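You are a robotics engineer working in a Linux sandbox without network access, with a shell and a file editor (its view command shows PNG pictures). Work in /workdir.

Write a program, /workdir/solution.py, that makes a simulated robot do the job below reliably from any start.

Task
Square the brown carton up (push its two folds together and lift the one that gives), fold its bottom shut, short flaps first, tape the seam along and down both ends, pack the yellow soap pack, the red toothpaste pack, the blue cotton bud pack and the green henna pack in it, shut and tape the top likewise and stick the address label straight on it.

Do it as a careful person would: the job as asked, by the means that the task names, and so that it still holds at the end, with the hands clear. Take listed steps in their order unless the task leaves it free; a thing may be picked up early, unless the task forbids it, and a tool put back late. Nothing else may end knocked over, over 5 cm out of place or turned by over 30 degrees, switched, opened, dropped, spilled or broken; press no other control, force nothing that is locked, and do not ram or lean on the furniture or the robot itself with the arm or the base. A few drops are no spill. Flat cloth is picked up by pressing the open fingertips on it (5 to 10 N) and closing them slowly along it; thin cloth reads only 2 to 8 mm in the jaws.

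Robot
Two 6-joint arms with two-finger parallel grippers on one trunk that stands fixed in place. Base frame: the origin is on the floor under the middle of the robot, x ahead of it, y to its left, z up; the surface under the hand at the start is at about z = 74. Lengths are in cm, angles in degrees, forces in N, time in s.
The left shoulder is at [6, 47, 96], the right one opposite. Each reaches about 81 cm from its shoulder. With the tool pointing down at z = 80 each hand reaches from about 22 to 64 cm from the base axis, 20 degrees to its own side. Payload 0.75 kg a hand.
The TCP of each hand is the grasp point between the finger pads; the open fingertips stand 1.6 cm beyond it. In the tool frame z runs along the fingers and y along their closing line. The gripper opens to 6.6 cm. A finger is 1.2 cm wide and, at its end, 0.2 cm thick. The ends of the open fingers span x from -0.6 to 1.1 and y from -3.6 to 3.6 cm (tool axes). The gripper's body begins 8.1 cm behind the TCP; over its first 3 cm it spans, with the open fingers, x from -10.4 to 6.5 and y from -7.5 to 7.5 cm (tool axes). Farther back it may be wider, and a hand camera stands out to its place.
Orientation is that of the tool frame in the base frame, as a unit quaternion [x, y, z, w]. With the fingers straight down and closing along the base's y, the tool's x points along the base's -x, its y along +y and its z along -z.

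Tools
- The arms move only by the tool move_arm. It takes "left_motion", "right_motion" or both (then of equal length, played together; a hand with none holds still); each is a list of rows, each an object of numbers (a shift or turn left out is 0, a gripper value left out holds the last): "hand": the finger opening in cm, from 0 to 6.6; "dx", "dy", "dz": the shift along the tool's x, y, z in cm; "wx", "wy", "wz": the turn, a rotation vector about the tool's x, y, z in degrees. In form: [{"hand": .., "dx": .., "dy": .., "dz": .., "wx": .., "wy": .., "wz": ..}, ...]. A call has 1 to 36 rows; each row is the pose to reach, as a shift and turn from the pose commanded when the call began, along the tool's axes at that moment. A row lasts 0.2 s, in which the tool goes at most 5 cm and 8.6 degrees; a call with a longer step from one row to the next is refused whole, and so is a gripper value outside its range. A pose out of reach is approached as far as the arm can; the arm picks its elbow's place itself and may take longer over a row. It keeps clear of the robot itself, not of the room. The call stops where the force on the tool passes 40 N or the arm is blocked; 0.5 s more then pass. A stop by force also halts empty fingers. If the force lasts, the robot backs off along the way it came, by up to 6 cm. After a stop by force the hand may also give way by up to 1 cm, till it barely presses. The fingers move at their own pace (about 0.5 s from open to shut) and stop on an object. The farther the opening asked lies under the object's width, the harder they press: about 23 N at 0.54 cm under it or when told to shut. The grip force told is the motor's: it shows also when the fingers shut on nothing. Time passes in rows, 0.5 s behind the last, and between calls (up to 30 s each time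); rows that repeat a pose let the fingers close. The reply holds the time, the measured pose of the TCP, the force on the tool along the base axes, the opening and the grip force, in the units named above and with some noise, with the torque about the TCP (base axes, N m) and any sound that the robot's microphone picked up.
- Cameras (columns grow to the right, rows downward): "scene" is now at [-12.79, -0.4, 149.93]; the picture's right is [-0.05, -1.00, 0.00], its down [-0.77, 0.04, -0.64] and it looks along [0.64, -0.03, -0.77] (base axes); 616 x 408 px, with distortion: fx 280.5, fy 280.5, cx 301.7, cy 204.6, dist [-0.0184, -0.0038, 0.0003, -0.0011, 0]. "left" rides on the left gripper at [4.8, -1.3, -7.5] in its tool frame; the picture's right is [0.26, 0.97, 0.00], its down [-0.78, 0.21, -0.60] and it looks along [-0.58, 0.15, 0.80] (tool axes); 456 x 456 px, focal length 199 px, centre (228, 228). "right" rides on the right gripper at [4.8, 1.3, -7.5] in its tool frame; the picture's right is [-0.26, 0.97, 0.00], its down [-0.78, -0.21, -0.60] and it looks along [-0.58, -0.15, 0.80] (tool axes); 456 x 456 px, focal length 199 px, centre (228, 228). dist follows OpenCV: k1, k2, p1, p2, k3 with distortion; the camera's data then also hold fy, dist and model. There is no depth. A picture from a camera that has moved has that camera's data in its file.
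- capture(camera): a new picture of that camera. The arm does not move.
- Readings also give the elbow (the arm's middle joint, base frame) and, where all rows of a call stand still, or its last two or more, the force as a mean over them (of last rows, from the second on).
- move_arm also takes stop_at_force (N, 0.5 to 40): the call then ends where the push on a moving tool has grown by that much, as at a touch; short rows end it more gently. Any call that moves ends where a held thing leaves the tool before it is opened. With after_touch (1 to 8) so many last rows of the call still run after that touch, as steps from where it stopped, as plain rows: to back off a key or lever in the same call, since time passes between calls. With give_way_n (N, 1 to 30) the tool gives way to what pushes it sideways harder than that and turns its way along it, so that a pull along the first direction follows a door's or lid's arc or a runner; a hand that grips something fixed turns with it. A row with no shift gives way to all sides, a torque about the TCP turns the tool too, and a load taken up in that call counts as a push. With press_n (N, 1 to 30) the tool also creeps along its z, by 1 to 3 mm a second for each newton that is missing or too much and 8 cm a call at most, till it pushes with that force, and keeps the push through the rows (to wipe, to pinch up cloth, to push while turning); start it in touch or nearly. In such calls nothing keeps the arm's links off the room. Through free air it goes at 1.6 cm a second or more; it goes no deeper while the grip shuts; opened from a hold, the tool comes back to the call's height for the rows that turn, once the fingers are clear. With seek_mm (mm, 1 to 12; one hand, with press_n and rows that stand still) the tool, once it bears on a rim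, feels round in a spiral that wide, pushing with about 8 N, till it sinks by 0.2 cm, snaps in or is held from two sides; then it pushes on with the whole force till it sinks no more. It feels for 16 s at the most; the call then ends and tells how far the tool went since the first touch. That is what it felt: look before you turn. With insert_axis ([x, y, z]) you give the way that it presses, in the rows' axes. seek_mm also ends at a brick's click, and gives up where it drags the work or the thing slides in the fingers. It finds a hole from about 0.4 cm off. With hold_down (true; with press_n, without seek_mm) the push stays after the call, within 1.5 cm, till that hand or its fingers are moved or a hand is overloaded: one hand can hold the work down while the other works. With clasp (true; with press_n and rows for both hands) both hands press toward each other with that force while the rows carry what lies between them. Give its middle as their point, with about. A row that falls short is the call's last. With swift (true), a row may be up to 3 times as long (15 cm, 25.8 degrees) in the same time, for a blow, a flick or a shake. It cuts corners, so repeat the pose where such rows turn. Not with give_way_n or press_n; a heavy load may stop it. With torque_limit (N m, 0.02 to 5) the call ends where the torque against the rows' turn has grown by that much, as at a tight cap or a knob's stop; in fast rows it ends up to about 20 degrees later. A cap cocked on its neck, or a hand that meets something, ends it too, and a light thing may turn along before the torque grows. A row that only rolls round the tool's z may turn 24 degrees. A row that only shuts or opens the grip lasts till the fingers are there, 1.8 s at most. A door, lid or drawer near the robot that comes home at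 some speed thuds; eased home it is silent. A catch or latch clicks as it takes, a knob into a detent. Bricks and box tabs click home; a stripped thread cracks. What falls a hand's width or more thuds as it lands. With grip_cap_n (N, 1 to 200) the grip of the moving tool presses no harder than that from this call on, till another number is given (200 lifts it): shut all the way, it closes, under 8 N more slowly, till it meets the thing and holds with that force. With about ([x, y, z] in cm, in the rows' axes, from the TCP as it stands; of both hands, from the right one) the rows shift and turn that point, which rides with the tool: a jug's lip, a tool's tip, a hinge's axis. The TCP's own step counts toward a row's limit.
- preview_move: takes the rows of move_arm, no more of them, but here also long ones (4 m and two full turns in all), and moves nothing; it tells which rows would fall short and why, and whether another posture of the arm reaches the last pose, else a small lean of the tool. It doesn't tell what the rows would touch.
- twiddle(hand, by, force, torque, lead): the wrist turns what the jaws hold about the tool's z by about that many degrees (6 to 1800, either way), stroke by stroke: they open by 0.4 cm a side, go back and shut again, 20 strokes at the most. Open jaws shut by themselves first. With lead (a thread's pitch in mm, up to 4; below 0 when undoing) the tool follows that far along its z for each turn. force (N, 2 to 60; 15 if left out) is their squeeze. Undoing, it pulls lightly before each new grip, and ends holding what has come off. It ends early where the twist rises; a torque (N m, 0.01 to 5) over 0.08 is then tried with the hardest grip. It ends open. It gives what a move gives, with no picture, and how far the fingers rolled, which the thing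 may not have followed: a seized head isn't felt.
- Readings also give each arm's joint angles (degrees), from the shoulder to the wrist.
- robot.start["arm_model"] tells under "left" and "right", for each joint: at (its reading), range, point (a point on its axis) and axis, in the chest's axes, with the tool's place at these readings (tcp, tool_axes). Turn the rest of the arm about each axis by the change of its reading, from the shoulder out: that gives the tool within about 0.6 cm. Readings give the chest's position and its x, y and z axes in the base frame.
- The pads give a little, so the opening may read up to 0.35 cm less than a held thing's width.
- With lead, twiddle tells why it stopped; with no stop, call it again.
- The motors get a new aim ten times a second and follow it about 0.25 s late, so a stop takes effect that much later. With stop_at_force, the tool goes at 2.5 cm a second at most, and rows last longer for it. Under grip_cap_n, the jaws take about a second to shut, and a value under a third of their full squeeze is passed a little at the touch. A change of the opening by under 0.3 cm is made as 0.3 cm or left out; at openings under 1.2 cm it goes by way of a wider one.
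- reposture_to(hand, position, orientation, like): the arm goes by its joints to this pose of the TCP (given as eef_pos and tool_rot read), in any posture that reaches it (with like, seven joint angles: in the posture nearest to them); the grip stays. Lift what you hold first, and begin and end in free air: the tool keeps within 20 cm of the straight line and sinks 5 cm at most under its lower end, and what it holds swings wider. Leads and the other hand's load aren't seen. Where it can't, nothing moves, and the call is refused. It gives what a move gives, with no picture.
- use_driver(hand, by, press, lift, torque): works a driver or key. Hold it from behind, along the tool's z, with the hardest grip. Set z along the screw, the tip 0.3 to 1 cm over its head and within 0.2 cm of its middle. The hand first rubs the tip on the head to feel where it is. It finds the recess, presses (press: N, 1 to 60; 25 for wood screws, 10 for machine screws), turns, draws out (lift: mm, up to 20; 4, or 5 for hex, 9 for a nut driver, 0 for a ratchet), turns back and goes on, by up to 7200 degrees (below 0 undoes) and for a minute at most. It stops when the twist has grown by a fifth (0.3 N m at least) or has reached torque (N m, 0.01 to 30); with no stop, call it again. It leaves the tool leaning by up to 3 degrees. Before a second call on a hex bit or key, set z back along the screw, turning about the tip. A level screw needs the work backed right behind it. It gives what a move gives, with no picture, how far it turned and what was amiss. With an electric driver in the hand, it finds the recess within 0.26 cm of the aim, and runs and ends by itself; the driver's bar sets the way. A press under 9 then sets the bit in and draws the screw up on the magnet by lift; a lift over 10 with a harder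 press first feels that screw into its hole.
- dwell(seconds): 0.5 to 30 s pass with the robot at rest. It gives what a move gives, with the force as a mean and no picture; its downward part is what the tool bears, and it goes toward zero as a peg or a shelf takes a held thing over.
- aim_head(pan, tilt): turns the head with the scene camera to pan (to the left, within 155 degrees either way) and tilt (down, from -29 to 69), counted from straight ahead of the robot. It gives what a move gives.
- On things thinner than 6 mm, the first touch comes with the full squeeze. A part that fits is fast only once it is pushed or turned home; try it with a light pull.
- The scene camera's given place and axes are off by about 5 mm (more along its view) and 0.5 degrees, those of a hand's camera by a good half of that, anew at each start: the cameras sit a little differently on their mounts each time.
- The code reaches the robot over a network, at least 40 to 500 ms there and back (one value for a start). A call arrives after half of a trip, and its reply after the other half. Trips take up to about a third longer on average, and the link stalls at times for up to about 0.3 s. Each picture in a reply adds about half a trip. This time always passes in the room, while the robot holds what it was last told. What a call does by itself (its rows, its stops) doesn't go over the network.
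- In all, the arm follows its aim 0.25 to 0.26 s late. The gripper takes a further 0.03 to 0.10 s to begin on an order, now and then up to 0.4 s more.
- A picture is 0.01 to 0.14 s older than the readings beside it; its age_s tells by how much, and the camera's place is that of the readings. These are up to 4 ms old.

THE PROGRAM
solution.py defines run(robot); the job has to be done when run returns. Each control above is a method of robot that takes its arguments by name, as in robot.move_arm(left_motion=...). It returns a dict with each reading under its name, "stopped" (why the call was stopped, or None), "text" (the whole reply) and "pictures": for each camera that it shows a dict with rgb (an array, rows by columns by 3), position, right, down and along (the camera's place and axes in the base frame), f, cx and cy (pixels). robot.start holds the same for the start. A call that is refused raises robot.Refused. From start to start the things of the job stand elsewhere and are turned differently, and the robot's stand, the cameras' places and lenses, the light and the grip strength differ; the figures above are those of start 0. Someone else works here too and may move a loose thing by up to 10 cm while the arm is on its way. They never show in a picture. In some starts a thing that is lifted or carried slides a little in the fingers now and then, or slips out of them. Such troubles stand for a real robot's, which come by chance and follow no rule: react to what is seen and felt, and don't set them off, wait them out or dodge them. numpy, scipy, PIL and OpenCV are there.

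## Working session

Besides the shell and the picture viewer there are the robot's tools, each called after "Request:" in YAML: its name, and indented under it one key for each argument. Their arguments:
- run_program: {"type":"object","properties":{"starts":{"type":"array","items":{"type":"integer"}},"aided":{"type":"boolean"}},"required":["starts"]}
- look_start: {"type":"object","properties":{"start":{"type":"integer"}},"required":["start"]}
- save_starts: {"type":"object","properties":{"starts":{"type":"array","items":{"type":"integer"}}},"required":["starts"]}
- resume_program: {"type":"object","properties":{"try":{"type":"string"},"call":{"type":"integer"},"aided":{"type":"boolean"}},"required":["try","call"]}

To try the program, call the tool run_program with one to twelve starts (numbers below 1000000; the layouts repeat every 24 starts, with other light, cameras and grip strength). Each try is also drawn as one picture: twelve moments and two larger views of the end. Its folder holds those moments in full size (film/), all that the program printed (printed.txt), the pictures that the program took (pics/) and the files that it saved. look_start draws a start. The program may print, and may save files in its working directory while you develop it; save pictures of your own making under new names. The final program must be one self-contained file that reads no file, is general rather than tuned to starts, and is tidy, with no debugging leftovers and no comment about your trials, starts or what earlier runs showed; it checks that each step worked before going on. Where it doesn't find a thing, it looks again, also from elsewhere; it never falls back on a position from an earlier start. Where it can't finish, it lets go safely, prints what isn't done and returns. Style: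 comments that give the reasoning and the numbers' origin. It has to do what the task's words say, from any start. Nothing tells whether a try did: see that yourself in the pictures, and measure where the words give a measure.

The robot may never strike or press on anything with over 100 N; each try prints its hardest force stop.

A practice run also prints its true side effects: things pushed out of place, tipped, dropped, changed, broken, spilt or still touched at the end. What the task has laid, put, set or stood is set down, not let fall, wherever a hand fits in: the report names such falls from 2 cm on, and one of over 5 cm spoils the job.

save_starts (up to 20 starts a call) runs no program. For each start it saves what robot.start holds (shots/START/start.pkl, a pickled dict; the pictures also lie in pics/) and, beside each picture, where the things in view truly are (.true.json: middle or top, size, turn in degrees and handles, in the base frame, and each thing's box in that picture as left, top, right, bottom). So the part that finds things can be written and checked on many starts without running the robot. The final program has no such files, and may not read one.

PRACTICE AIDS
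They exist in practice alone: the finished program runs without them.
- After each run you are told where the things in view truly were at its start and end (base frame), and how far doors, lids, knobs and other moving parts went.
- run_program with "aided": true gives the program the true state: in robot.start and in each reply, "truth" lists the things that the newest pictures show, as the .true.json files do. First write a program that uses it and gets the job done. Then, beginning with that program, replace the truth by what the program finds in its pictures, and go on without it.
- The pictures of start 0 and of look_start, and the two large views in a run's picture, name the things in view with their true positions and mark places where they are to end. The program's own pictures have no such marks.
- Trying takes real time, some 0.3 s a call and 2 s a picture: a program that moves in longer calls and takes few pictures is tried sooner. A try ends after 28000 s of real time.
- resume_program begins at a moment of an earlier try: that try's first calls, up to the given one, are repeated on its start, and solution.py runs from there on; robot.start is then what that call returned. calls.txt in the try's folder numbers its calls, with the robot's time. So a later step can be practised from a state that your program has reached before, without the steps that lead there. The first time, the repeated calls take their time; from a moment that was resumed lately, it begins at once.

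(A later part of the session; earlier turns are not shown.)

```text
truly, at the start (base frame, cm): brown carton middle [43.6, 6.1, 74.2], turned -76.0 degrees; yellow soap pack middle [40.3, 26.8, 76.4], turned 0.0 degrees; brown carton inside top [39.5, 5.0, 81.8], turned -76.0 degrees; red toothpaste pack middle [42.6, 35.8, 76.4], turned 0.0 degrees; blue cotton bud pack middle [57.8, 35.8, 76.6], turned 0.0 degrees; green henna pack middle [55.3, 26.8, 76.5], turned 0.0 degrees; address label middle [53.3, -45.7, 82.3], turned -92.0 degrees; beige parts board middle [48.8, 30.8, 74.4], turned -90.0 degrees; brown carton back bottom flap middle [39.0, -10.6, 75.1], turned to 0.0 degrees (shut 90.0, open 0.0); brown carton front bottom flap middle [35.3, 3.9, 74.2], turned to 0.0 degrees (shut 90.0, open 0.0); brown carton left bottom flap middle [34.8, 7.4, 74.8], turned to 0.0 degrees (shut 90.0, open 0.0); brown carton left wall middle [42.7, 9.5, 74.8], turned to 2.0 degrees (shut 90.0, open 0.0); brown carton left top flap middle [50.7, 11.5, 74.8], turned to 0.0 degrees (shut 90.0, open 0.0); brown carton back wall middle [47.4, -8.4, 75.1], turned to 178.0 degrees (shut 90.0, open 0.0); brown carton front top flap middle [52.0, 8.2, 74.2], turned to 0.0 degrees (shut 90.0, open 0.0); brown carton back top flap middle [55.7, -6.3, 75.1], turned to 0.0 degrees (shut 90.0, open 0.0)
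truly, at the end (base frame, cm): brown carton middle [42.1, -16.0, 79.0], turned -179.0 degrees; yellow soap pack middle [39.9, -5.4, 76.2], turned -3.0 degrees; brown carton inside top [41.9, -8.3, 74.8], turned -179.0 degrees; red toothpaste pack middle [39.8, -12.0, 76.3], turned 0.0 degrees; blue cotton bud pack middle [40.6, -5.0, 79.6], turned -1.0 degrees; green henna pack middle [39.7, -11.8, 79.6], turned -2.0 degrees; address label middle [42.2, -11.7, 84.0], turned -89.0 degrees; label feeder middle [55.9, -45.8, 78.5], turned -92.0 degrees; red tape gun middle [51.2, -31.3, 77.7], turned -3.0 degrees; black parts board middle [50.1, -38.6, 74.4], turned -92.0 degrees; brown carton front top flap middle [42.0, -12.2, 83.8], turned to 90.3 degrees (shut 90.0, open 0.0); beige parts board middle [48.8, 30.8, 74.4], turned -90.0 degrees; brown carton right top flap middle [34.4, -8.5, 83.4], turned to 89.9 degrees (shut 90.0, open 0.0); brown carton left top flap middle [49.2, -8.2, 83.3], turned to 91.0 degrees (shut 90.0, open 0.0); brown carton front bottom flap middle [42.0, -12.2, 74.2], turned to 90.0 degrees (shut 90.0, open 0.0); brown carton back top flap middle [41.6, -4.5, 83.8], turned to 90.1 degrees (shut 90.0, open 0.0)
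truly, parts that move: brown carton back bottom flap turns from 90 (shut) to 0 (open) degrees: 0 at the start, 0 to 90.9 on the way, 90 at the end; brown carton front bottom flap turns from 90 (shut) to 0 (open) degrees: 0 at the start, 0 to 90.8 on the way, 90 at the end; brown carton left bottom flap turns from 90 (shut) to 0 (open) degrees: 0 at the start, 0 to 172 on the way, 89.7 at the end; brown carton left wall turns from 90 (shut) to 0 (open) degrees: 2 at the start, 2 to 135 on the way, 89.3 at the end; brown carton left top flap turns from 90 (shut) to 0 (open) degrees: 0 at the start, 0 to 170.6 on the way, 91 at the end; brown carton back wall turns from 90 (shut) to 0 (open) degrees: 178 at the start, 45 to 178 on the way, 90.7 at the end; brown carton front top flap turns from 90 (shut) to 0 (open) degrees: 0 at the start, -101.4 to 90.8 on the way, 90.3 at the end; brown carton back top flap turns from 90 (shut) to 0 (open) degrees: 0 at the start, -100.9 to 90.4 on the way, 90.1 at the end
The carton is packed, taped and labelled.

start 131: the program ran to its end; ended at 891 s after 431 calls; force stops 0; side effects: none; picture: runs/090_start131/film.png
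truly, at the start (base frame, cm): brown carton middle [37.0, 5.7, 74.2], turned -87.0 degrees; yellow soap pack middle [31.5, 25.5, 76.4], turned -1.0 degrees; brown carton inside top [32.8, 5.5, 81.8], turned -87.0 degrees; red toothpaste pack middle [34.0, 34.4, 76.4], turned -1.0 degrees; blue cotton bud pack middle [49.2, 34.1, 76.6], turned -1.0 degrees; green henna pack middle [46.5, 25.2, 76.5], turned -1.0 degrees; address label middle [44.4, -47.0, 82.3], turned -92.0 degrees; brown carton back wall middle [37.8, -9.3, 75.1], turned to 178.0 degrees (shut 90.0, open 0.0); brown carton back bottom flap middle [29.2, -9.7, 75.1], turned to 0.0 degrees (shut 90.0, open 0.0); brown carton back top flap middle [46.4, -8.8, 75.1], turned to 0.0 degrees (shut 90.0, open 0.0); brown carton front bottom flap middle [28.4, 5.3, 74.2], turned to 0.0 degrees (shut 90.0, open 0.0); brown carton left wall middle [36.9, 9.2, 74.8], turned to 2.0 degrees (shut 90.0, open 0.0); brown carton left bottom flap middle [28.6, 8.8, 74.8], turned to 0.0 degrees (shut 90.0, open 0.0); brown carton front top flap middle [45.7, 6.1, 74.2], turned to 0.0 degrees (shut 90.0, open 0.0); brown carton left top flap middle [45.1, 9.6, 74.8], turned to 0.0 degrees (shut 90.0, open 0.0); beige parts board middle [40.1, 29.3, 74.4], turned -91.0 degrees
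truly, at the end (base frame, cm): brown carton middle [42.8, -16.1, 79.0], turned 178.0 degrees; yellow soap pack middle [41.1, -4.9, 76.2], turned -8.0 degrees; brown carton inside top [43.1, -8.4, 74.8], turned 178.0 degrees; red toothpaste pack middle [40.4, -11.9, 76.3], turned -1.0 degrees; blue cotton bud pack middle [42.0, -3.8, 79.6], turned -8.0 degrees; green henna pack middle [40.9, -11.8, 79.6], turned -2.0 degrees; address label middle [43.8, -11.6, 84.0], turned -92.0 degrees; label feeder middle [47.1, -47.1, 78.5], turned -92.0 degrees; red tape gun middle [41.8, -32.5, 77.7], turned -2.0 degrees; black parts board middle [41.2, -39.9, 74.4], turned -92.0 degrees; brown carton front top flap middle [42.9, -12.3, 83.8], turned to 90.3 degrees (shut 90.0, open 0.0); beige parts board middle [40.1, 29.3, 74.4], turned -91.0 degrees; yellow t-shirt middle [61.9, 51.2, 77.4], its own corners (two of the hem, then the upper outer ends) [[57.9, 49.0, 74.5], [61.6, 48.8, 74.6], [68.2, 43.3, 74.5], [61.7, 57.3, 77.8]], the middle of its top edge [66.5, 53.5, 74.6], 19% lying open; white wash tub middle [61.8, 50.0, 78.0], turned -90.0 degrees; brown carton left top flap middle [50.3, -8.7, 83.2], turned to 92.6 degrees (shut 90.0, open 0.0); brown carton right top flap middle [35.6, -8.0, 83.4], turned to 90.0 degrees (shut 90.0, open 0.0)
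truly, parts that move: brown carton back wall turns from 90 (shut) to 0 (open) degrees: 178 at the start, 45 to 178 on the way, 91 at the end; brown carton back bottom flap turns from 90 (shut) to 0 (open) degrees: 0 at the start, 0 to 90.7 on the way, 90 at the end; brown carton back top flap turns from 90 (shut) to 0 (open) degrees: 0 at the start, -97.5 to 90.8 on the way, 90.2 at the end; brown carton front bottom flap turns from 90 (shut) to 0 (open) degrees: 0 at the start, 0 to 90.5 on the way, 90 at the end; brown carton left wall turns from 90 (shut) to 0 (open) degrees: 2 at the start, 2 to 135 on the way, 89 at the end; brown carton left bottom flap turns from 90 (shut) to 0 (open) degrees: 0 at the start, 0 to 159.3 on the way, 89.7 at the end; brown carton front top flap turns from 90 (shut) to 0 (open) degrees: 0 at the start, -98.2 to 91.5 on the way, 90.3 at the end; brown carton left top flap turns from 90 (shut) to 0 (open) degrees: 0 at the start, 0 to 155.9 on the way, 92.6 at the end
The carton is packed, taped and labelled.

start 132: the program ran to its end; ended at 907 s after 428 calls; force stops 0; side effects: none; picture: runs/090_start132/film.png
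truly, at the start (base frame, cm): brown carton middle [38.3, 0.5, 74.2], turned -63.0 degrees; yellow soap pack middle [35.3, 21.8, 76.4], turned 0.0 degrees; brown carton inside top [34.6, -1.4, 81.8], turned -63.0 degrees; red toothpaste pack middle [37.6, 30.8, 76.4], turned 0.0 degrees; blue cotton bud pack middle [52.8, 30.8, 76.6], turned 0.0 degrees; green henna pack middle [50.3, 21.8, 76.5], turned 0.0 degrees; address label middle [47.4, -50.4, 82.3], turned -86.0 degrees; brown carton back bottom flap middle [37.3, -16.8, 75.1], turned to 0.0 degrees (shut 90.0, open 0.0); brown carton front bottom flap middle [30.6, -3.4, 74.2], turned to 0.0 degrees (shut 90.0, open 0.0); beige parts board middle [43.8, 25.8, 74.4], turned -90.0 degrees; brown carton back wall middle [45.0, -12.9, 75.1], turned to 178.0 degrees (shut 90.0, open 0.0); brown carton left bottom flap middle [29.4, 0.0, 74.8], turned to 0.0 degrees (shut 90.0, open 0.0); brown carton left wall middle [36.8, 3.6, 74.8], turned to 2.0 degrees (shut 90.0, open 0.0); brown carton back top flap middle [52.8, -9.0, 75.1], turned to 0.0 degrees (shut 90.0, open 0.0); brown carton front top flap middle [46.1, 4.4, 74.2], turned to 0.0 degrees (shut 90.0, open 0.0); brown carton left top flap middle [44.2, 7.3, 74.8], turned to 0.0 degrees (shut 90.0, open 0.0)
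truly, at the end (base frame, cm): brown carton middle [42.7, -15.7, 79.0], turned 179.0 degrees; yellow soap pack middle [40.9, -4.3, 76.2], turned -4.0 degrees; red toothpaste pack middle [41.0, -11.5, 76.3], turned -1.0 degrees; blue cotton bud pack middle [41.0, -3.2, 79.6], turned -2.0 degrees; green henna pack middle [40.6, -11.4, 79.6], turned -1.0 degrees; address label middle [43.1, -11.4, 84.0], turned -89.0 degrees; red tape gun middle [43.0, -36.7, 77.7], turned 5.0 degrees; label feeder middle [50.0, -50.3, 78.5], turned -86.0 degrees; black parts board middle [43.4, -43.7, 74.4], turned -86.0 degrees; brown carton front top flap middle [42.8, -11.9, 83.8], turned to 90.3 degrees (shut 90.0, open 0.0); brown carton right top flap middle [35.3, -7.8, 83.4], turned to 90.0 degrees (shut 90.0, open 0.0); brown carton left top flap middle [50.1, -8.2, 83.1], turned to 94.1 degrees (shut 90.0, open 0.0); beige parts board middle [43.8, 25.8, 74.4], turned -90.0 degrees; brown carton front bottom flap middle [42.8, -11.9, 74.2], turned to 90.0 degrees (shut 90.0, open 0.0); yellow t-shirt middle [66.9, 46.2, 77.4], its own corners (two of the hem, then the upper outer ends) [[62.9, 44.0, 74.5], [66.6, 43.8, 74.6], [73.2, 38.3, 74.5], [66.7, 52.3, 77.8]], the middle of its top edge [71.5, 48.5, 74.6], 19% lying open; brown carton back top flap middle [42.6, -4.1, 83.8], turned to 90.2 degrees (shut 90.0, open 0.0)
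truly, parts that move: brown carton back bottom flap turns from 90 (shut) to 0 (open) degrees: 0 at the start, 0 to 90.8 on the way, 90 at the end; brown carton front bottom flap turns from 90 (shut) to 0 (open) degrees: 0 at the start, 0 to 90.6 on the way, 90 at the end; brown carton back wall turns from 90 (shut) to 0 (open) degrees: 178 at the start, 45 to 178 on the way, 91.2 at the end; brown carton left bottom flap turns from 90 (shut) to 0 (open) degrees: 0 at the start, 0 to 162.5 on the way, 89.7 at the end; brown carton left wall turns from 90 (shut) to 0 (open) degrees: 2 at the start, 2 to 135 on the way, 88.8 at the end; brown carton back top flap turns from 90 (shut) to 0 (open) degrees: 0 at the start, -102.5 to 90.7 on the way, 90.2 at the end; brown carton front top flap turns from 90 (shut) to 0 (open) degrees: 0 at the start, -100.8 to 91.5 on the way, 90.3 at the end; brown carton left top flap turns from 90 (shut) to 0 (open) degrees: 0 at the start, 0 to 157.5 on the way, 94.1 at the end
The carton is packed, taped and labelled.

start 133: the program ran to its end; ended at 958 s after 444 calls; force stops 0; side effects: none; picture: runs/090_start133/film.png
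truly, at the start (base frame, cm): brown carton middle [41.3, 5.4, 74.2], turned -84.0 degrees; yellow soap pack middle [29.8, 25.4, 76.4], turned 2.0 degrees; brown carton inside top [37.1, 4.9, 81.8], turned -84.0 degrees; red toothpaste pack middle [31.8, 34.5, 76.4], turned 2.0 degrees; blue cotton bud pack middle [47.0, 35.0, 76.6], turned 2.0 degrees; green henna pack middle [44.8, 25.9, 76.5], turned 2.0 degrees; address label middle [48.9, -46.7, 82.3], turned -76.0 degrees; beige parts board middle [38.2, 29.7, 74.4], turned -88.0 degrees; brown carton back bottom flap middle [34.3, -10.5, 75.1], turned to 0.0 degrees (shut 90.0, open 0.0); brown carton front bottom flap middle [32.7, 4.4, 74.2], turned to 0.0 degrees (shut 90.0, open 0.0); brown carton left bottom flap middle [32.7, 7.9, 74.8], turned to 0.0 degrees (shut 90.0, open 0.0); brown carton back wall middle [42.9, -9.5, 75.1], turned to 178.0 degrees (shut 90.0, open 0.0); brown carton left wall middle [40.9, 8.9, 74.8], turned to 2.0 degrees (shut 90.0, open 0.0); brown carton left top flap middle [49.1, 9.8, 74.8], turned to 0.0 degrees (shut 90.0, open 0.0); brown carton back top flap middle [51.5, -8.6, 75.1], turned to 0.0 degrees (shut 90.0, open 0.0); brown carton front top flap middle [49.8, 6.3, 74.2], turned to 0.0 degrees (shut 90.0, open 0.0)
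truly, at the end (base frame, cm): brown carton middle [43.1, -15.7, 79.0], turned -180.0 degrees; yellow soap pack middle [41.2, -4.8, 76.2], turned -2.0 degrees; red toothpaste pack middle [40.6, -11.7, 76.3], turned 1.0 degrees; blue cotton bud pack middle [42.5, -3.3, 79.5], turned -4.0 degrees; green henna pack middle [40.7, -11.5, 79.6], turned -1.0 degrees; address label middle [43.3, -11.0, 84.0], turned -89.0 degrees; red tape gun middle [42.8, -34.7, 77.7], turned 8.0 degrees; label feeder middle [51.4, -46.0, 78.5], turned -76.0 degrees; black parts board middle [43.8, -40.7, 74.4], turned -76.0 degrees; brown carton front top flap middle [43.1, -11.9, 83.8], turned to 90.3 degrees (shut 90.0, open 0.0); beige parts board middle [38.2, 29.7, 74.4], turned -88.0 degrees; yellow t-shirt middle [61.9, 51.2, 77.4], its own corners (two of the hem, then the upper outer ends) [[57.9, 49.0, 74.5], [61.6, 48.8, 74.6], [68.2, 43.3, 74.5], [61.7, 57.3, 77.8]], the middle of its top edge [66.5, 53.5, 74.6], 19% lying open; brown carton left top flap middle [50.2, -8.1, 83.3], turned to 92.2 degrees (shut 90.0, open 0.0); brown carton right top flap middle [35.5, -7.9, 83.4], turned to 90.0 degrees (shut 90.0, open 0.0); white wash tub middle [61.8, 50.0, 78.0], turned -90.0 degrees; brown carton front bottom flap middle [43.1, -11.9, 74.2], turned to 90.0 degrees (shut 90.0, open 0.0)
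truly, parts that move: brown carton back bottom flap turns from 90 (shut) to 0 (open) degrees: 0 at the start, 0 to 90.5 on the way, 90 at the end; brown carton front bottom flap turns from 90 (shut) to 0 (open) degrees: 0 at the start, 0 to 90.4 on the way, 90 at the end; brown carton left bottom flap turns from 90 (shut) to 0 (open) degrees: 0 at the start, 0 to 161.4 on the way, 89.7 at the end; brown carton back wall turns from 90 (shut) to 0 (open) degrees: 178 at the start, 45 to 178 on the way, 92.2 at the end; brown carton left wall turns from 90 (shut) to 0 (open) degrees: 2 at the start, 2 to 135 on the way, 87.8 at the end; brown carton left top flap turns from 90 (shut) to 0 (open) degrees: 0 at the start, 0 to 154.9 on the way, 92.2 at the end; brown carton back top flap turns from 90 (shut) to 0 (open) degrees: 0 at the start, -101.7 to 90.4 on the way, 90.1 at the end; brown carton front top flap turns from 90 (shut) to 0 (open) degrees: 0 at the start, -98.1 to 90.6 on the way, 90.3 at the end
The carton is packed, taped and labelled.

start 134: the program ran to its end; ended at 879 s after 439 calls; force stops 0; side effects: none; picture: runs/090_start134/film.png
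truly, at the start (base frame, cm): yellow soap pack middle [41.5, 26.6, 76.4], turned -2.0 degrees; brown carton inside top [44.4, 6.7, 81.8], turned -88.0 degrees; red toothpaste pack middle [44.0, 35.5, 76.4], turned -2.0 degrees; blue cotton bud pack middle [59.2, 35.0, 76.6], turned -2.0 degrees; green henna pack middle [56.5, 26.1, 76.5], turned -2.0 degrees; address label middle [54.8, -47.4, 82.3], turned -83.0 degrees; brown carton back bottom flap middle [40.6, -8.4, 75.1], turned to 0.0 degrees (shut 90.0, open 0.0); brown carton front bottom flap middle [40.0, 6.5, 74.2], turned to 0.0 degrees (shut 90.0, open 0.0); brown carton back wall middle [49.3, -8.1, 75.1], turned to 178.0 degrees (shut 90.0, open 0.0); brown carton left bottom flap middle [40.3, 10.1, 74.8], turned to 0.0 degrees (shut 90.0, open 0.0); brown carton left wall middle [48.5, 10.4, 74.8], turned to 2.0 degrees (shut 90.0, open 0.0); brown carton back top flap middle [57.9, -7.7, 75.1], turned to 0.0 degrees (shut 90.0, open 0.0); brown carton front top flap middle [57.3, 7.3, 74.2], turned to 0.0 degrees (shut 90.0, open 0.0); brown carton left top flap middle [56.7, 10.8, 74.8], turned to 0.0 degrees (shut 90.0, open 0.0); beige parts board middle [50.1, 30.3, 74.4], turned -92.0 degrees; red tape gun middle [49.6, -34.1, 77.7], turned 7.0 degrees
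truly, at the end (base frame, cm): brown carton middle [42.2, -15.4, 79.0], turned 179.0 degrees; yellow soap pack middle [40.2, -4.3, 76.2], turned -3.0 degrees; red toothpaste pack middle [39.6, -11.1, 76.3], turned -1.0 degrees; blue cotton bud pack middle [40.8, -3.0, 79.6], turned -5.0 degrees; green henna pack middle [39.7, -10.9, 79.6], turned -2.0 degrees; address label middle [42.5, -11.0, 84.0], turned -90.0 degrees; red tape gun middle [50.5, -34.5, 77.7], turned 5.0 degrees; black parts board middle [50.5, -40.8, 74.4], turned -83.0 degrees; label feeder middle [57.5, -47.0, 78.5], turned -83.0 degrees; brown carton front top flap middle [42.3, -11.6, 83.8], turned to 90.3 degrees (shut 90.0, open 0.0); brown carton left top flap middle [49.5, -8.0, 83.4], turned to 90.0 degrees (shut 90.0, open 0.0); beige parts board middle [50.1, 30.3, 74.4], turned -92.0 degrees; brown carton right top flap middle [34.7, -7.5, 83.4], turned to 90.0 degrees (shut 90.0, open 0.0); brown carton front bottom flap middle [42.3, -11.6, 74.2], turned to 90.0 degrees (shut 90.0, open 0.0); brown carton back top flap middle [41.9, -3.9, 83.8], turned to 90.1 degrees (shut 90.0, open 0.0); brown carton left wall middle [53.3, -8.0, 79.0], turned to 88.0 degrees (shut 90.0, open 0.0)
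truly, parts that move: brown carton back bottom flap turns from 90 (shut) to 0 (open) degrees: 0 at the start, 0 to 90.6 on the way, 90 at the end; brown carton front bottom flap turns from 90 (shut) to 0 (open) degrees: 0 at the start, 0 to 90.6 on the way, 90 at the end; brown carton back wall turns from 90 (shut) to 0 (open) degrees: 178 at the start, 45 to 178 on the way, 92 at the end; brown carton left bottom flap turns from 90 (shut) to 0 (open) degrees: 0 at the start, 0 to 161.4 on the way, 89.7 at the end; brown carton left wall turns from 90 (shut) to 0 (open) degrees: 2 at the start, 2 to 135 on the way, 88 at the end; brown carton back top flap turns from 90 (shut) to 0 (open) degrees: 0 at the start, -102.2 to 90.4 on the way, 90.1 at the end; brown carton front top flap turns from 90 (shut) to 0 (open) degrees: 0 at the start, -98.1 to 90.7 on the way, 90.3 at the end; brown carton left top flap turns from 90 (shut) to 0 (open) degrees: 0 at the start, 0 to 158.9 on the way, 90 at the end
The carton is packed, taped and labelled.

start 135: the program ran to its end; ended at 955 s after 440 calls; force stops 0; side effects: none; picture: runs/090_start135/film.png
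truly, at the start (base frame, cm): brown carton middle [41.4, 1.0, 74.2], turned -99.0 degrees; yellow soap pack middle [35.3, 21.8, 76.4], turned 0.0 degrees; brown carton inside top [37.3, 1.6, 81.8], turned -99.0 degrees; red toothpaste pack middle [37.6, 30.8, 76.4], turned 0.0 degrees; blue cotton bud pack middle [52.8, 30.8, 76.6], turned 0.0 degrees; green henna pack middle [50.3, 21.8, 76.5], turned 0.0 degrees; address label middle [47.2, -48.6, 82.3], turned -95.0 degrees; brown carton back bottom flap middle [30.6, -12.5, 75.1], turned to 0.0 degrees (shut 90.0, open 0.0); beige parts board middle [43.8, 25.8, 74.4], turned -90.0 degrees; brown carton back wall middle [39.2, -13.8, 75.1], turned to 178.0 degrees (shut 90.0, open 0.0); brown carton front bottom flap middle [32.9, 2.3, 74.2], turned to 0.0 degrees (shut 90.0, open 0.0); brown carton left bottom flap middle [33.8, 5.7, 74.8], turned to 0.0 degrees (shut 90.0, open 0.0); brown carton left wall middle [41.9, 4.5, 74.8], turned to 2.0 degrees (shut 90.0, open 0.0); brown carton back top flap middle [47.7, -15.1, 75.1], turned to 0.0 degrees (shut 90.0, open 0.0); brown carton front top flap middle [50.0, -0.3, 74.2], turned to 0.0 degrees (shut 90.0, open 0.0); brown carton left top flap middle [50.1, 3.3, 74.8], turned to 0.0 degrees (shut 90.0, open 0.0)
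truly, at the end (base frame, cm): brown carton middle [42.1, -15.7, 79.0], turned 178.0 degrees; yellow soap pack middle [40.0, -5.0, 76.2], turned -3.0 degrees; red toothpaste pack middle [40.2, -11.5, 76.3], turned -3.0 degrees; blue cotton bud pack middle [40.5, -4.5, 79.6], turned -2.0 degrees; green henna pack middle [39.6, -11.2, 79.6], turned -3.0 degrees; address label middle [41.3, -11.0, 84.0], turned -91.0 degrees; red tape gun middle [44.9, -34.2, 77.7], turned -8.0 degrees; label feeder middle [49.8, -48.8, 78.5], turned -95.0 degrees; black parts board middle [44.3, -41.3, 74.4], turned -95.0 degrees; brown carton front top flap middle [42.2, -11.9, 83.8], turned to 90.3 degrees (shut 90.0, open 0.0); brown carton right top flap middle [34.6, -7.7, 83.4], turned to 90.0 degrees (shut 90.0, open 0.0); brown carton left top flap middle [49.4, -8.3, 83.1], turned to 94.7 degrees (shut 90.0, open 0.0); beige parts board middle [43.8, 25.8, 74.4], turned -90.0 degrees; brown carton front bottom flap middle [42.2, -11.9, 74.2], turned to 90.0 degrees (shut 90.0, open 0.0); yellow t-shirt middle [66.9, 46.2, 77.4], its own corners (two of the hem, then the upper outer ends) [[62.9, 44.0, 74.5], [66.6, 43.8, 74.6], [73.2, 38.3, 74.5], [66.7, 52.3, 77.8]], the middle of its top edge [71.5, 48.5, 74.6], 19% lying open; brown carton back top flap middle [41.9, -4.1, 83.8], turned to 90.1 degrees (shut 90.0, open 0.0)
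truly, parts that move: brown carton back bottom flap turns from 90 (shut) to 0 (open) degrees: 0 at the start, 0 to 90.6 on the way, 90 at the end; brown carton back wall turns from 90 (shut) to 0 (open) degrees: 178 at the start, 45 to 178 on the way, 91.9 at the end; brown carton front bottom flap turns from 90 (shut) to 0 (open) degrees: 0 at the start, 0 to 90.5 on the way, 90 at the end; brown carton left bottom flap turns from 90 (shut) to 0 (open) degrees: 0 at the start, 0 to 158.3 on the way, 89.7 at the end; brown carton left wall turns from 90 (shut) to 0 (open) degrees: 2 at the start, 2 to 135 on the way, 88.1 at the end; brown carton back top flap turns from 90 (shut) to 0 (open) degrees: 0 at the start, -106.3 to 90.4 on the way, 90.1 at the end; brown carton front top flap turns from 90 (shut) to 0 (open) degrees: 0 at the start, -102.6 to 90.7 on the way, 90.3 at the end; brown carton left top flap turns from 90 (shut) to 0 (open) degrees: 0 at the start, 0 to 159.7 on the way, 94.7 at the end
The carton is packed, taped and labelled.
```

```bash
cd /workdir && python3 - <<'E'
import glob,cv2,numpy as np
ims=[]
for s in range(124,136):
    f=sorted(glob.glob(f'runs/090_start{s}/pics/*_scene.png'))[-1]
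    im=cv2.imread(f);h,w=im.shape[:2]
    c=im[h//2-30:h//2+90,w//2-30:w//2+90]
    c=cv2.resize(c,None,fx=3.2,fy=3.2,interpolation=cv2.INTER_CUBIC)
    cv2.putText(c,str(s),(5,20),0,0.7,(0,255,255),2)
    ims.append(c)
cv2.imwrite('v/t.png',np.vstack([np.hstack(ims[i:i+4]) for i in (0,4,8)]))
E
cat runs/090_start125/printed.txt; ls runs/090_start125/pics | wc -l
```

```text
taping: the tape gun is not in the hand
The carton is packed, taped and labelled.
218
```

View /workdir/v/t.png

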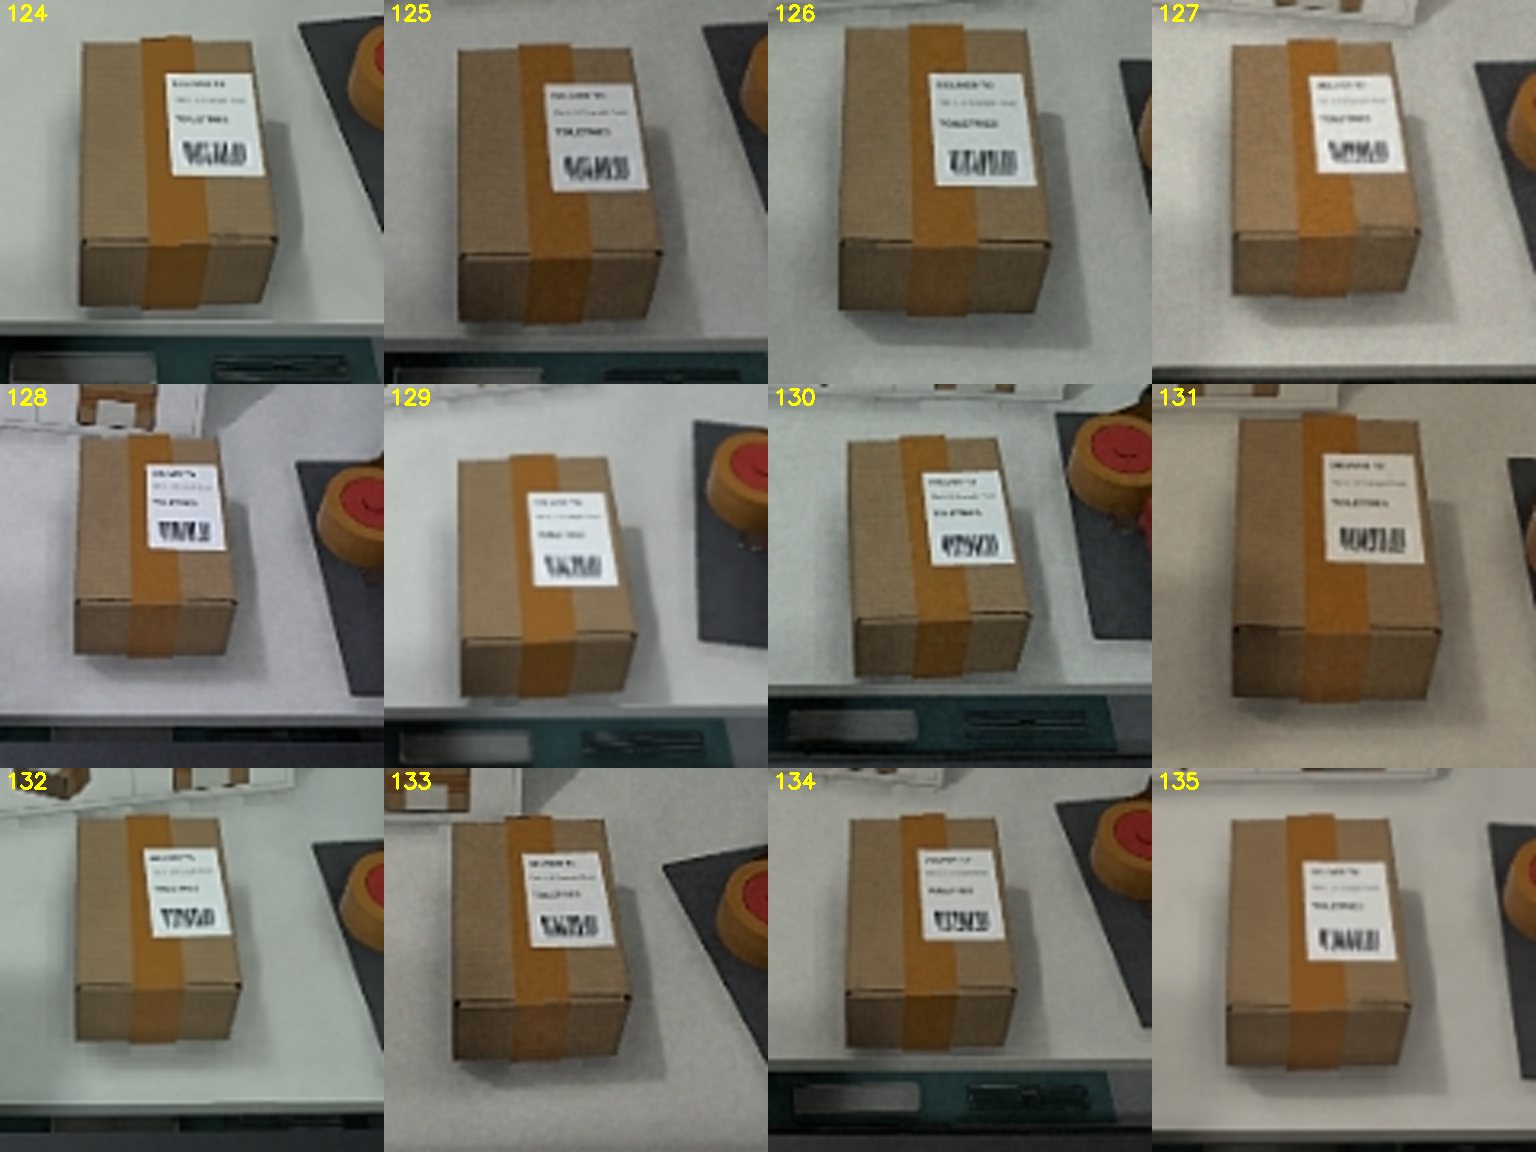

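View /workdir/runs/090_start125/film.png

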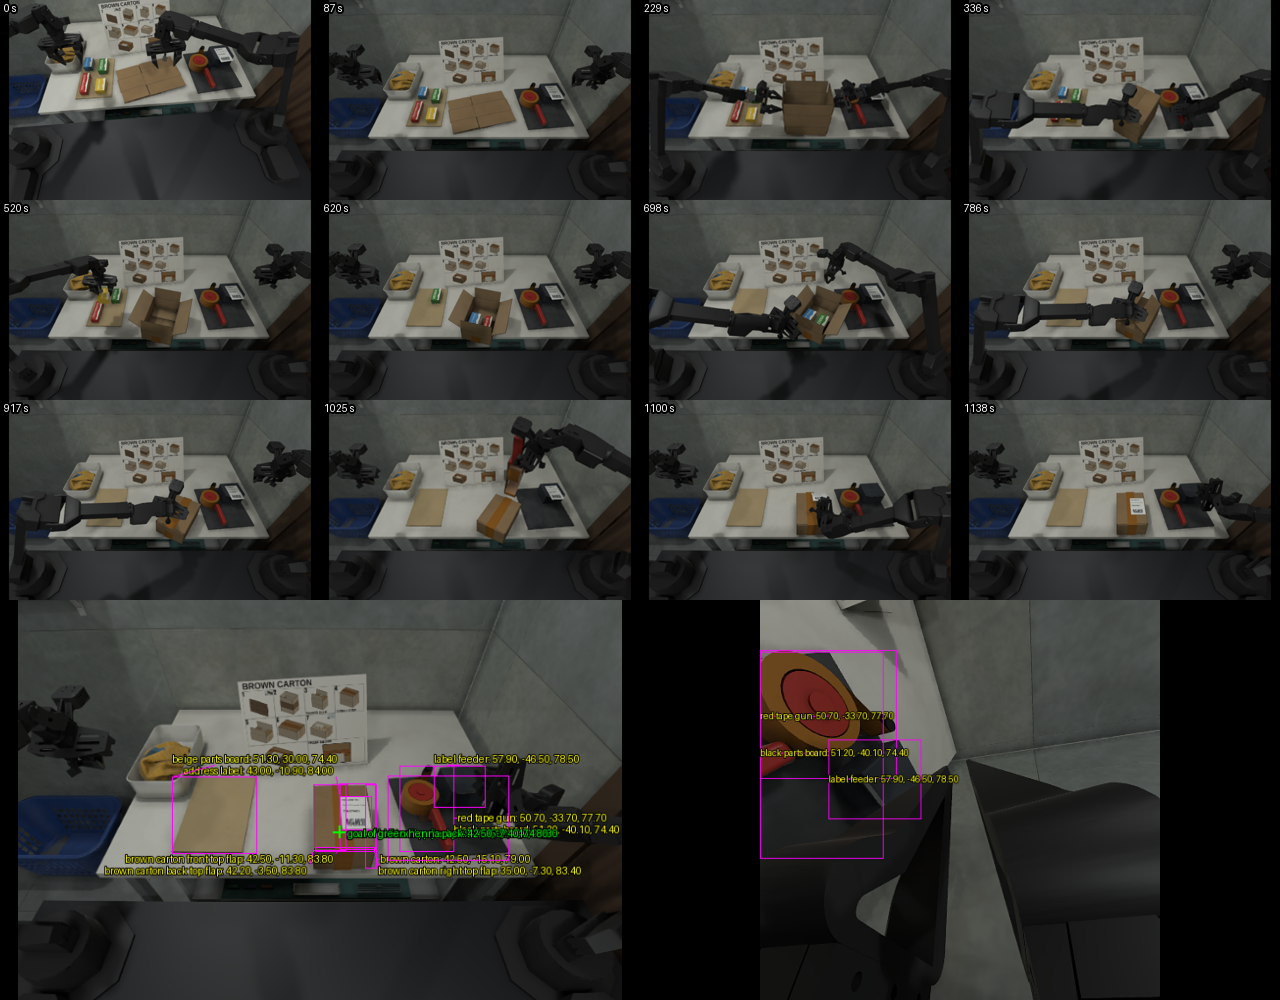

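```bash
cd /workdir && cp solution.py final_090.py && grep -n -i -E "left the|leaves|slip|thud|stopp" runs/090_start125/calls.txt | cut -c1-260 | head -20; echo; head -c 600 runs/090_start125/calls.txt; echo; for s in $(seq 124 135); do echo $s $(grep -c -i "thud" runs/090_start$s/calls.txt) $(grep -c -i "rip" runs/090_start$s/calls.txt) $(tail -1 runs/090_start$s/calls.txt | cut -c1-80); done; cat mk.sh; cat src/run.py; sed -n 1,148p src/dev.py
```

```text
1 1.3 s aim_head
2 5.4 s move_arm
3 5.8 s capture
4 10.1 s capture
5 16.2 s move_arm
6 17.5 s dwell
7 17.9 s capture
8 21.0 s move_arm
9 22.4 s dwell
10 22.7 s capture
11 30.4 s move_arm
12 31.8 s dwell
13 32.1 s capture
14 34.9 s move_arm
15 36.2 s dwell
16 36.6 s capture
17 41.9 s move_arm
18 43.2 s dwell
19 43.6 s capture
20 48.9 s move_arm
21 54.8 s move_arm
22 56.1 s dwell
23 56.4 s capture
24 59.4 s move_arm
25 60.7 s dwell
26 61.1 s capture
27 68.8 s move_arm
28 70.1 s dwell
29 70.5 s capture
30 73.2 s move_arm
31 74.5 s dwell
32 74.9 s capture
33 80.2 s move_arm
34 81.6 s dwell
35 81.9
124 0 0 435 939.7 s capture
125 0 0 483 1137.9 s capture
126 0 0 431 995.2 s capture
127 0 0 423 919.7 s capture
128 0 0 440 915.7 s capture
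129 0 0 425 910.1 s capture
130 0 0 440 983.1 s capture
131 0 0 431 891.3 s capture
132 0 0 428 907.1 s capture
133 0 0 444 958.1 s capture
134 0 0 439 878.6 s capture
135 0 0 440 955.1 s capture
#!/bin/bash
# mk.sh [see|verb] [RUN STAGE] [LAST] : builds solution.py for development
cd /workdir; M=$1
python3 - "$@" <<'P' > exp/_cfg.py
import sys,glob,pickle,os
a=sys.argv[1:]
if a[0]=='verb': print('VERB=True')
if len(a)>2 and a[1]!='-':
    r,_,st=a[1].partition('_'); d=glob.glob(f'runs/{int(r):03d}_start'+(st or '*'))[0]; L=pickle.load(open(d+'/log.pkl','rb')); base=int(open(d+'/base.txt').read()) if os.path.exists(d+'/base.txt') else 0
    k,e=next((k,e) for k,e in enumerate(L) if e.get('memo') and e['memo'][0]==int(a[2]))
    print(f"STATE={e['memo'][1]!r}\nBASE={base+k+1}\nFIRST={a[2]}"); print('resume',d,base+k+1,file=sys.stderr)
if len(a)>3: print(f'LAST={a[3]}')
P
E=src/eyes.py; [ -f $E ] || E=
cat src/core.py src/model.py $E src/job.py src/dev.py exp/_cfg.py $EXTRA > solution.py; python3 -m py_compile solution.py


def run(robot):
    job = Job(robot)
    steps = job.steps()
    for k, (_, step) in enumerate(steps):
        try:
            step()
        except Exception as error:      # whatever the cause, the hands must let go and get clear
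            print(f"Giving up: {error}. Not done: {', '.join(what for what, _ in steps[k:])}.")
            with suppress(Trouble):
                job.withdraw()
            return
    print("The carton is packed, taped and labelled.")

# ======== development only
import pickle, sys, zlib
np.set_printoptions(precision=1, suppress=True, linewidth=200)
def azimuth(v): return math.degrees(math.atan2(v[1], v[0]))
FULL={"soap":"yellow soap pack","toothpaste":"red toothpaste pack","cotton buds":"blue cotton bud pack","henna":"green henna pack"}
def fmt(b): return f"{b.stance[:3]} {b.x:.1f},{b.y:.1f} y{b.yaw:.0f} c{b.corner:.0f} f{'/'.join(f'{a:.0f}' for a in b.flaps)}"
def true_carton(truth,expected):
    T={t['name'][13:]:t for t in truth if t['name'].startswith('brown carton')}
    th=next(((180-T[n]['now'] if n[0]=='b' else T[n]['now']) for n in ('left wall','right wall','back wall') if n in T),None)
    seen=th is not None
    if not seen: th=expected.corner if expected.stance==LYING else 90
    w=vec(cos(th),0,sin(th)); U=vec(1,0,0); V=vec(0,1,0); P=[];Q=[]
    for n,t in T.items():
        k=n.split()
        if k[-1:]!=['flap']: continue
        m={'left':-11*U,'right':11*U,'front':-7.5*w,'back':7.5*w}[k[0]]; e=(4.8 if k[0] in('front','back') else 4.42)*(1 if k[1]=='top' else -1)
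        out={'left':vec(-sin(th),0,cos(th)),'right':vec(sin(th),0,-cos(th)),'front':vec(0,0,-1),'back':vec(0,0,1)}[k[0]]
        ax=np.cross(V*np.sign(e),-out); p=m+e*V+0.175*out
        P+=[p+5*ax,p-5*ax]; Q+=[vec(*t['pivot'])+5*vec(*t['axis']),vec(*t['pivot'])-5*vec(*t['axis'])]
    if '' in T and 'inside' in T:
        c=vec(*T['']['centre']); d=vec(*T['inside']['top'])-c; h=heading(T['']['yaw'])
        if len(P)>=4:
            M=Rot.align_vectors(np.array(Q)-np.mean(Q,0),np.array(P)-np.mean(P,0))[0].as_matrix(); h=h*np.sign(h@M[:,0])
        elif np.cross(h,d)[2]*0+(np.cross(UP,h)@d if d[2]<6 else -np.cross(UP,h)@d)*(1 if d[2]>0 else -1)<0: h=-h
        m=-7.5*w-vec(0,0,.175); P+=[m,m+vec(0,-4.2,7.65)]; Q+=[c,c+d]
        if len(P)<6: P+=[m+8*U,m-8*U]; Q+=[c+8*h,c-8*h]
    if len(P)<4:
        if 'back wall' in T and 'left wall' in T and th<5:
            a,b_=vec(*T['left wall']['centre']),vec(*T['back wall']['centre']); u=unit(level(b_-a)); m=a+3.5*u
            b=Carton(LYING,m[0],m[1],azimuth(u),th); b.tilt=0; b.unseen=''; return b
        return None
    P=np.array(P);Q=np.array(Q); R=Rot.align_vectors(Q-Q.mean(0),P-P.mean(0))[0].as_matrix(); c=Q.mean(0)-R@P.mean(0)
    u,v,n=R.T
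    if abs(v[2])<0.5:
        m=c-7.5*R@w; b=Carton(LYING,m[0],m[1],azimuth(u),th); b.tilt=math.degrees(math.acos(min(1,n[2]))); b.unseen='' if seen else 'c'; return b
    s=1 if wrap(azimuth(u)-expected.yaw)**2<90**2 else -1
    end='top' if v[2]>0 else 'bottom'; L=np.cross(UP,s*u)@n>0
    order=(('left','right') if s>0 else ('right','left'))+(('back','front') if L else ('front','back'))
    fl=[T[f'{o} {end} flap']['now'] if f'{o} {end} flap' in T else e for o,e in zip(order,expected.flaps)]
    a=R@w; k=(azimuth(a)-azimuth(s*u))%180
    b=Carton(UPRIGHT if v[2]>0 else INVERTED,c[0],c[1],expected.yaw+wrap(azimuth(s*u)-expected.yaw),k,fl); b.tilt=math.degrees(math.acos(min(1,abs(v[2])))); b.z=c[2]
    b.unseen=('' if seen else 'c')+''.join(str(i) for i,o in enumerate(order) if f'{o} {end} flap' not in T)
    return b
def true_gun(g,R):
    c=vec(*g['centre']); h=vec(*g['handles'][0])
    G=Rot.align_vectors([unit(c-h),-R[:,1]],[unit([9.4,1.7,0]),[0,1,0]],weights=[100,1])[0].as_matrix()
    return c+G@ROLLER,G
def ang(r): return ' '.join(f"{''.join(w[0] for w in t['name'].split()[2:])}{t['now']:.0f}" for t in sorted(r.get('truth',[]),key=lambda t:t['name']) if 'now' in t and (abs(t['now'])>1) and t['name'].split()[2:] not in (['back','wall'],['right','wall']))
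def rel(job,side):
    b=true_carton(job.arms.last['truth'],job.box); d=job.where(side)-b.centre
    return vec(d@b.u,d@b.n,d[2]-4.8),job.arms.pose(side)[0]-job.arms.cmd[side][0]
class Spy(Eyes):
    def T(s): return {t['name']:t for t in s.arms.robot.truth}
    def off(s,n,r,k=0):
        t=s.T().get(n)
        if r is None: print(f'   {n}: NONE')
        elif t and (np.linalg.norm(r[0]-t['centre'])>1.6 or abs(wrap(r[1]-t['yaw']-k,180))>s.tol or VERB): print(f"   {n[:9]} off {r[0]-t['centre']} {wrap(r[1]-t['yaw']-k,180):.0f}")
        return r
    tol=4
    def calibrate(s,shots,box):
        f=Eyes0.calibrate(s,shots,box); print(f'cal {f:.2f}',end=' '); return f
    def carton(s,expected,*a):
        b=Eyes0.carton(s,expected,*a); t=true_carton(s.T().values(),b) if s.T() else None; o=''
        if t: 
            d=np.r_[b.x-t.x,b.y-t.y]; bad=t.stance!=b.stance or np.abs(d).max()>1.2 or abs(b.yaw-t.yaw)>2.5 or abs(b.corner-t.corner)>4 or (b.stance!=LYING and np.abs(np.minimum(b.flaps,92)-np.minimum(t.flaps,92)).max()>12) or t.tilt>2.5
            o=f' TRUE {fmt(t)} t{t.tilt:.0f}' if bad else f' {d}'
        if not QUIET or 'TRUE' in o: print('  ',fmt(b)+o)
        return b
    def still_there(s,box):
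        r=Eyes0.still_there(s,box); t=true_carton(s.T().values(),box) if s.T() else None
        if t and r!=t.near(box,1.5,4): print('   still_there',r,'TRUE',fmt(t))
        return r
    def pack(s,name,cam,near=None): s.tol=4 if near else 16; return s.off(FULL[name],Eyes0.pack(s,name,cam,near))
    def gun(s,cam,near=None): s.tol=3; return s.off('red tape gun',Eyes0.gun(s,cam,near))
    def label(s,cam,near=None): s.tol=3; return s.off('address label',Eyes0.label(s,cam,near),90)
    def taped(s,box):
        r=Eyes0.taped(s,box)
        if min(box.flaps[2:])>80:
            v=s.latest; w=np.array([box.top-(LENGTH/2+CARD)*box.u-d*UP for d in np.arange(0.5,7,.5)])
            print('tail',''.join('#' if a>.5 else '.' for a in sample(v.evidence(tape=1,yellow=1),v.pixels(w[:,None]+np.arange(-1,1.1,.5)[:,None]*box.n)).mean(1)),int(r),end=' ')
        return r
    def label_on(s,box):
        r=Eyes0.label_on(s,box)
        if r and not hasattr(s,'told'): s.told=1; print('label',np.round([(r[0]-box.top)@box.u,(r[0]-box.top)@box.n,r[1]-box.yaw],1))
        return r
    def held_gun(s,*a):
        r=Eyes0.held_gun(s,*a)
        if r is None: print('   gun not in hand')
        elif VERB: print('   roller',r[0])
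        return r
Eyes0=Eyes; Eyes=Spy
class Log:
    def __init__(s,robot): s.r=robot; s.start=robot.start; s.Refused=robot.Refused; s.log=[]; s.job=None; s.memo=None; s.truth=[]
    def __getattr__(s,n):
        f=getattr(s.r,n)
        def g(**k):
            before=dict(s.job.arms.cmd) if s.job else None
            r=f(**k); s.truth=r.get('truth',[])
            e={a:b for a,b in r.items() if a not in('pictures','text')}
            fr=sys._getframe(1); st=[]
            while fr: st.append((fr.f_code.co_name,fr.f_lineno)); fr=fr.f_back
            e.update(bias=dict(s.job.arms.bias) if s.job else None,offset=dict(s.job.arms.offset) if s.job else None,error=getattr(s.job.eyes,'error',None) if s.job else None,white=dict(getattr(s.job.eyes,'white',{})) if s.job else None,call=n,args=k,cmd0=before,memo=s.memo,stack=st[:9]); s.memo=None
            if n=='capture':
                e['pic']=dict(r['pictures'][k['camera']]); e['cmd0']=before
                if not FAKE: e['pic']['rgb']=cv2.imencode('.png',e['pic']['rgb'])[1].tobytes()
                fr=sys._getframe(1)
                while fr:
                    if 'expected' in fr.f_locals and fr.f_locals['expected'] is not None: b=fr.f_locals['expected']; e['expected']=(b.stance,b.x,b.y,b.yaw,b.corner,b.flaps); break
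                    fr=fr.f_back
            if r.get('heard') and VERB: print(f"{BASE+len(s.log)+1}:"+''.join(w.strip()[0] for w in str(r['heard']).split(',')),end=' ')
            s.log.append(e)
            return r
        return g
QUIET=True; FAKE=False; VERB=False; BASE=0; FIRST=0; LAST=99; STATE=None
def enc(v):
    if isinstance(v,Carton): return ('C',v.stance,float(v.x),float(v.y),float(v.yaw),float(v.corner),tuple(map(float,v.flaps)))
    if isinstance(v,np.ndarray): return ('B',v.shape,zlib.compress(np.packbits(v).tobytes())) if v.dtype==bool else ('A',v.tolist())
    if isinstance(v,dict): return ('D',{k:enc(x) for k,x in v.items()})
    if isinstance(v,(tuple,list)): return ('T',[enc(x) for x in v])
    return ('V',v.item() if isinstance(v,np.generic) else v)
def dec(v):
    if v[0]=='B': return np.unpackbits(np.frombuffer(zlib.decompress(v[2]),np.uint8))[:v[1][0]*v[1][1]].reshape(v[1])>0
    return Carton(*v[1:]) if v[0]=='C' else np.array(v[1]) if v[0]=='A' else {k:dec(x) for k,x in v[1].items()} if v[0]=='D' else tuple(dec(x) for x in v[1]) if v[0]=='T' else v[1]
def run(robot):
    L=Log(robot)
    if STATE: Eyes.__init__=lambda s,arms: setattr(s,'arms',arms)
    job=Job(L); L.job=job
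    if STATE:
        S=dec(STATE); job.arms.cmd=S.pop('cmd'); job.arms.sent=dict(job.arms.cmd); job.arms.__dict__.update(S.pop('arms',{})); job.eyes.__dict__.update(S.pop('eyes')); job.__dict__.update(S); open('base.txt','w').write(str(BASE))
    try:
        for i,(name,f) in enumerate(job.steps()):
            if i<FIRST: continue
            if i>FIRST or i==0:
                if i:
                    S={k:v for k,v in job.__dict__.items() if k not in('robot','arms','eyes')}; S['cmd']=job.arms.cmd; S['arms']={k:getattr(job.arms,k) for k in('sent','bias','drag','offset')}
                    S['eyes']={k:v for k,v in job.eyes.__dict__.items() if k not in ('arms','latest')}
                    L.memo=(i,enc(S)); job.arms.last=L.dwell(seconds=0.5)
            if i>LAST: break
            if STATE and i==FIRST: job.look()
            print(f"#{i}@{BASE+len(L.log)}",end=' ')
            f()
        print('DONE')
    except Trouble as t: print('FAILED',str(t)[:200])
    except Exception as t:
        import traceback; print(''.join(traceback.format_tb(t.__traceback__)[-2:]),repr(t)[:300])
    finally:
        if not FAKE: pickle.dump(L.log,open('log.pkl','wb'))
```

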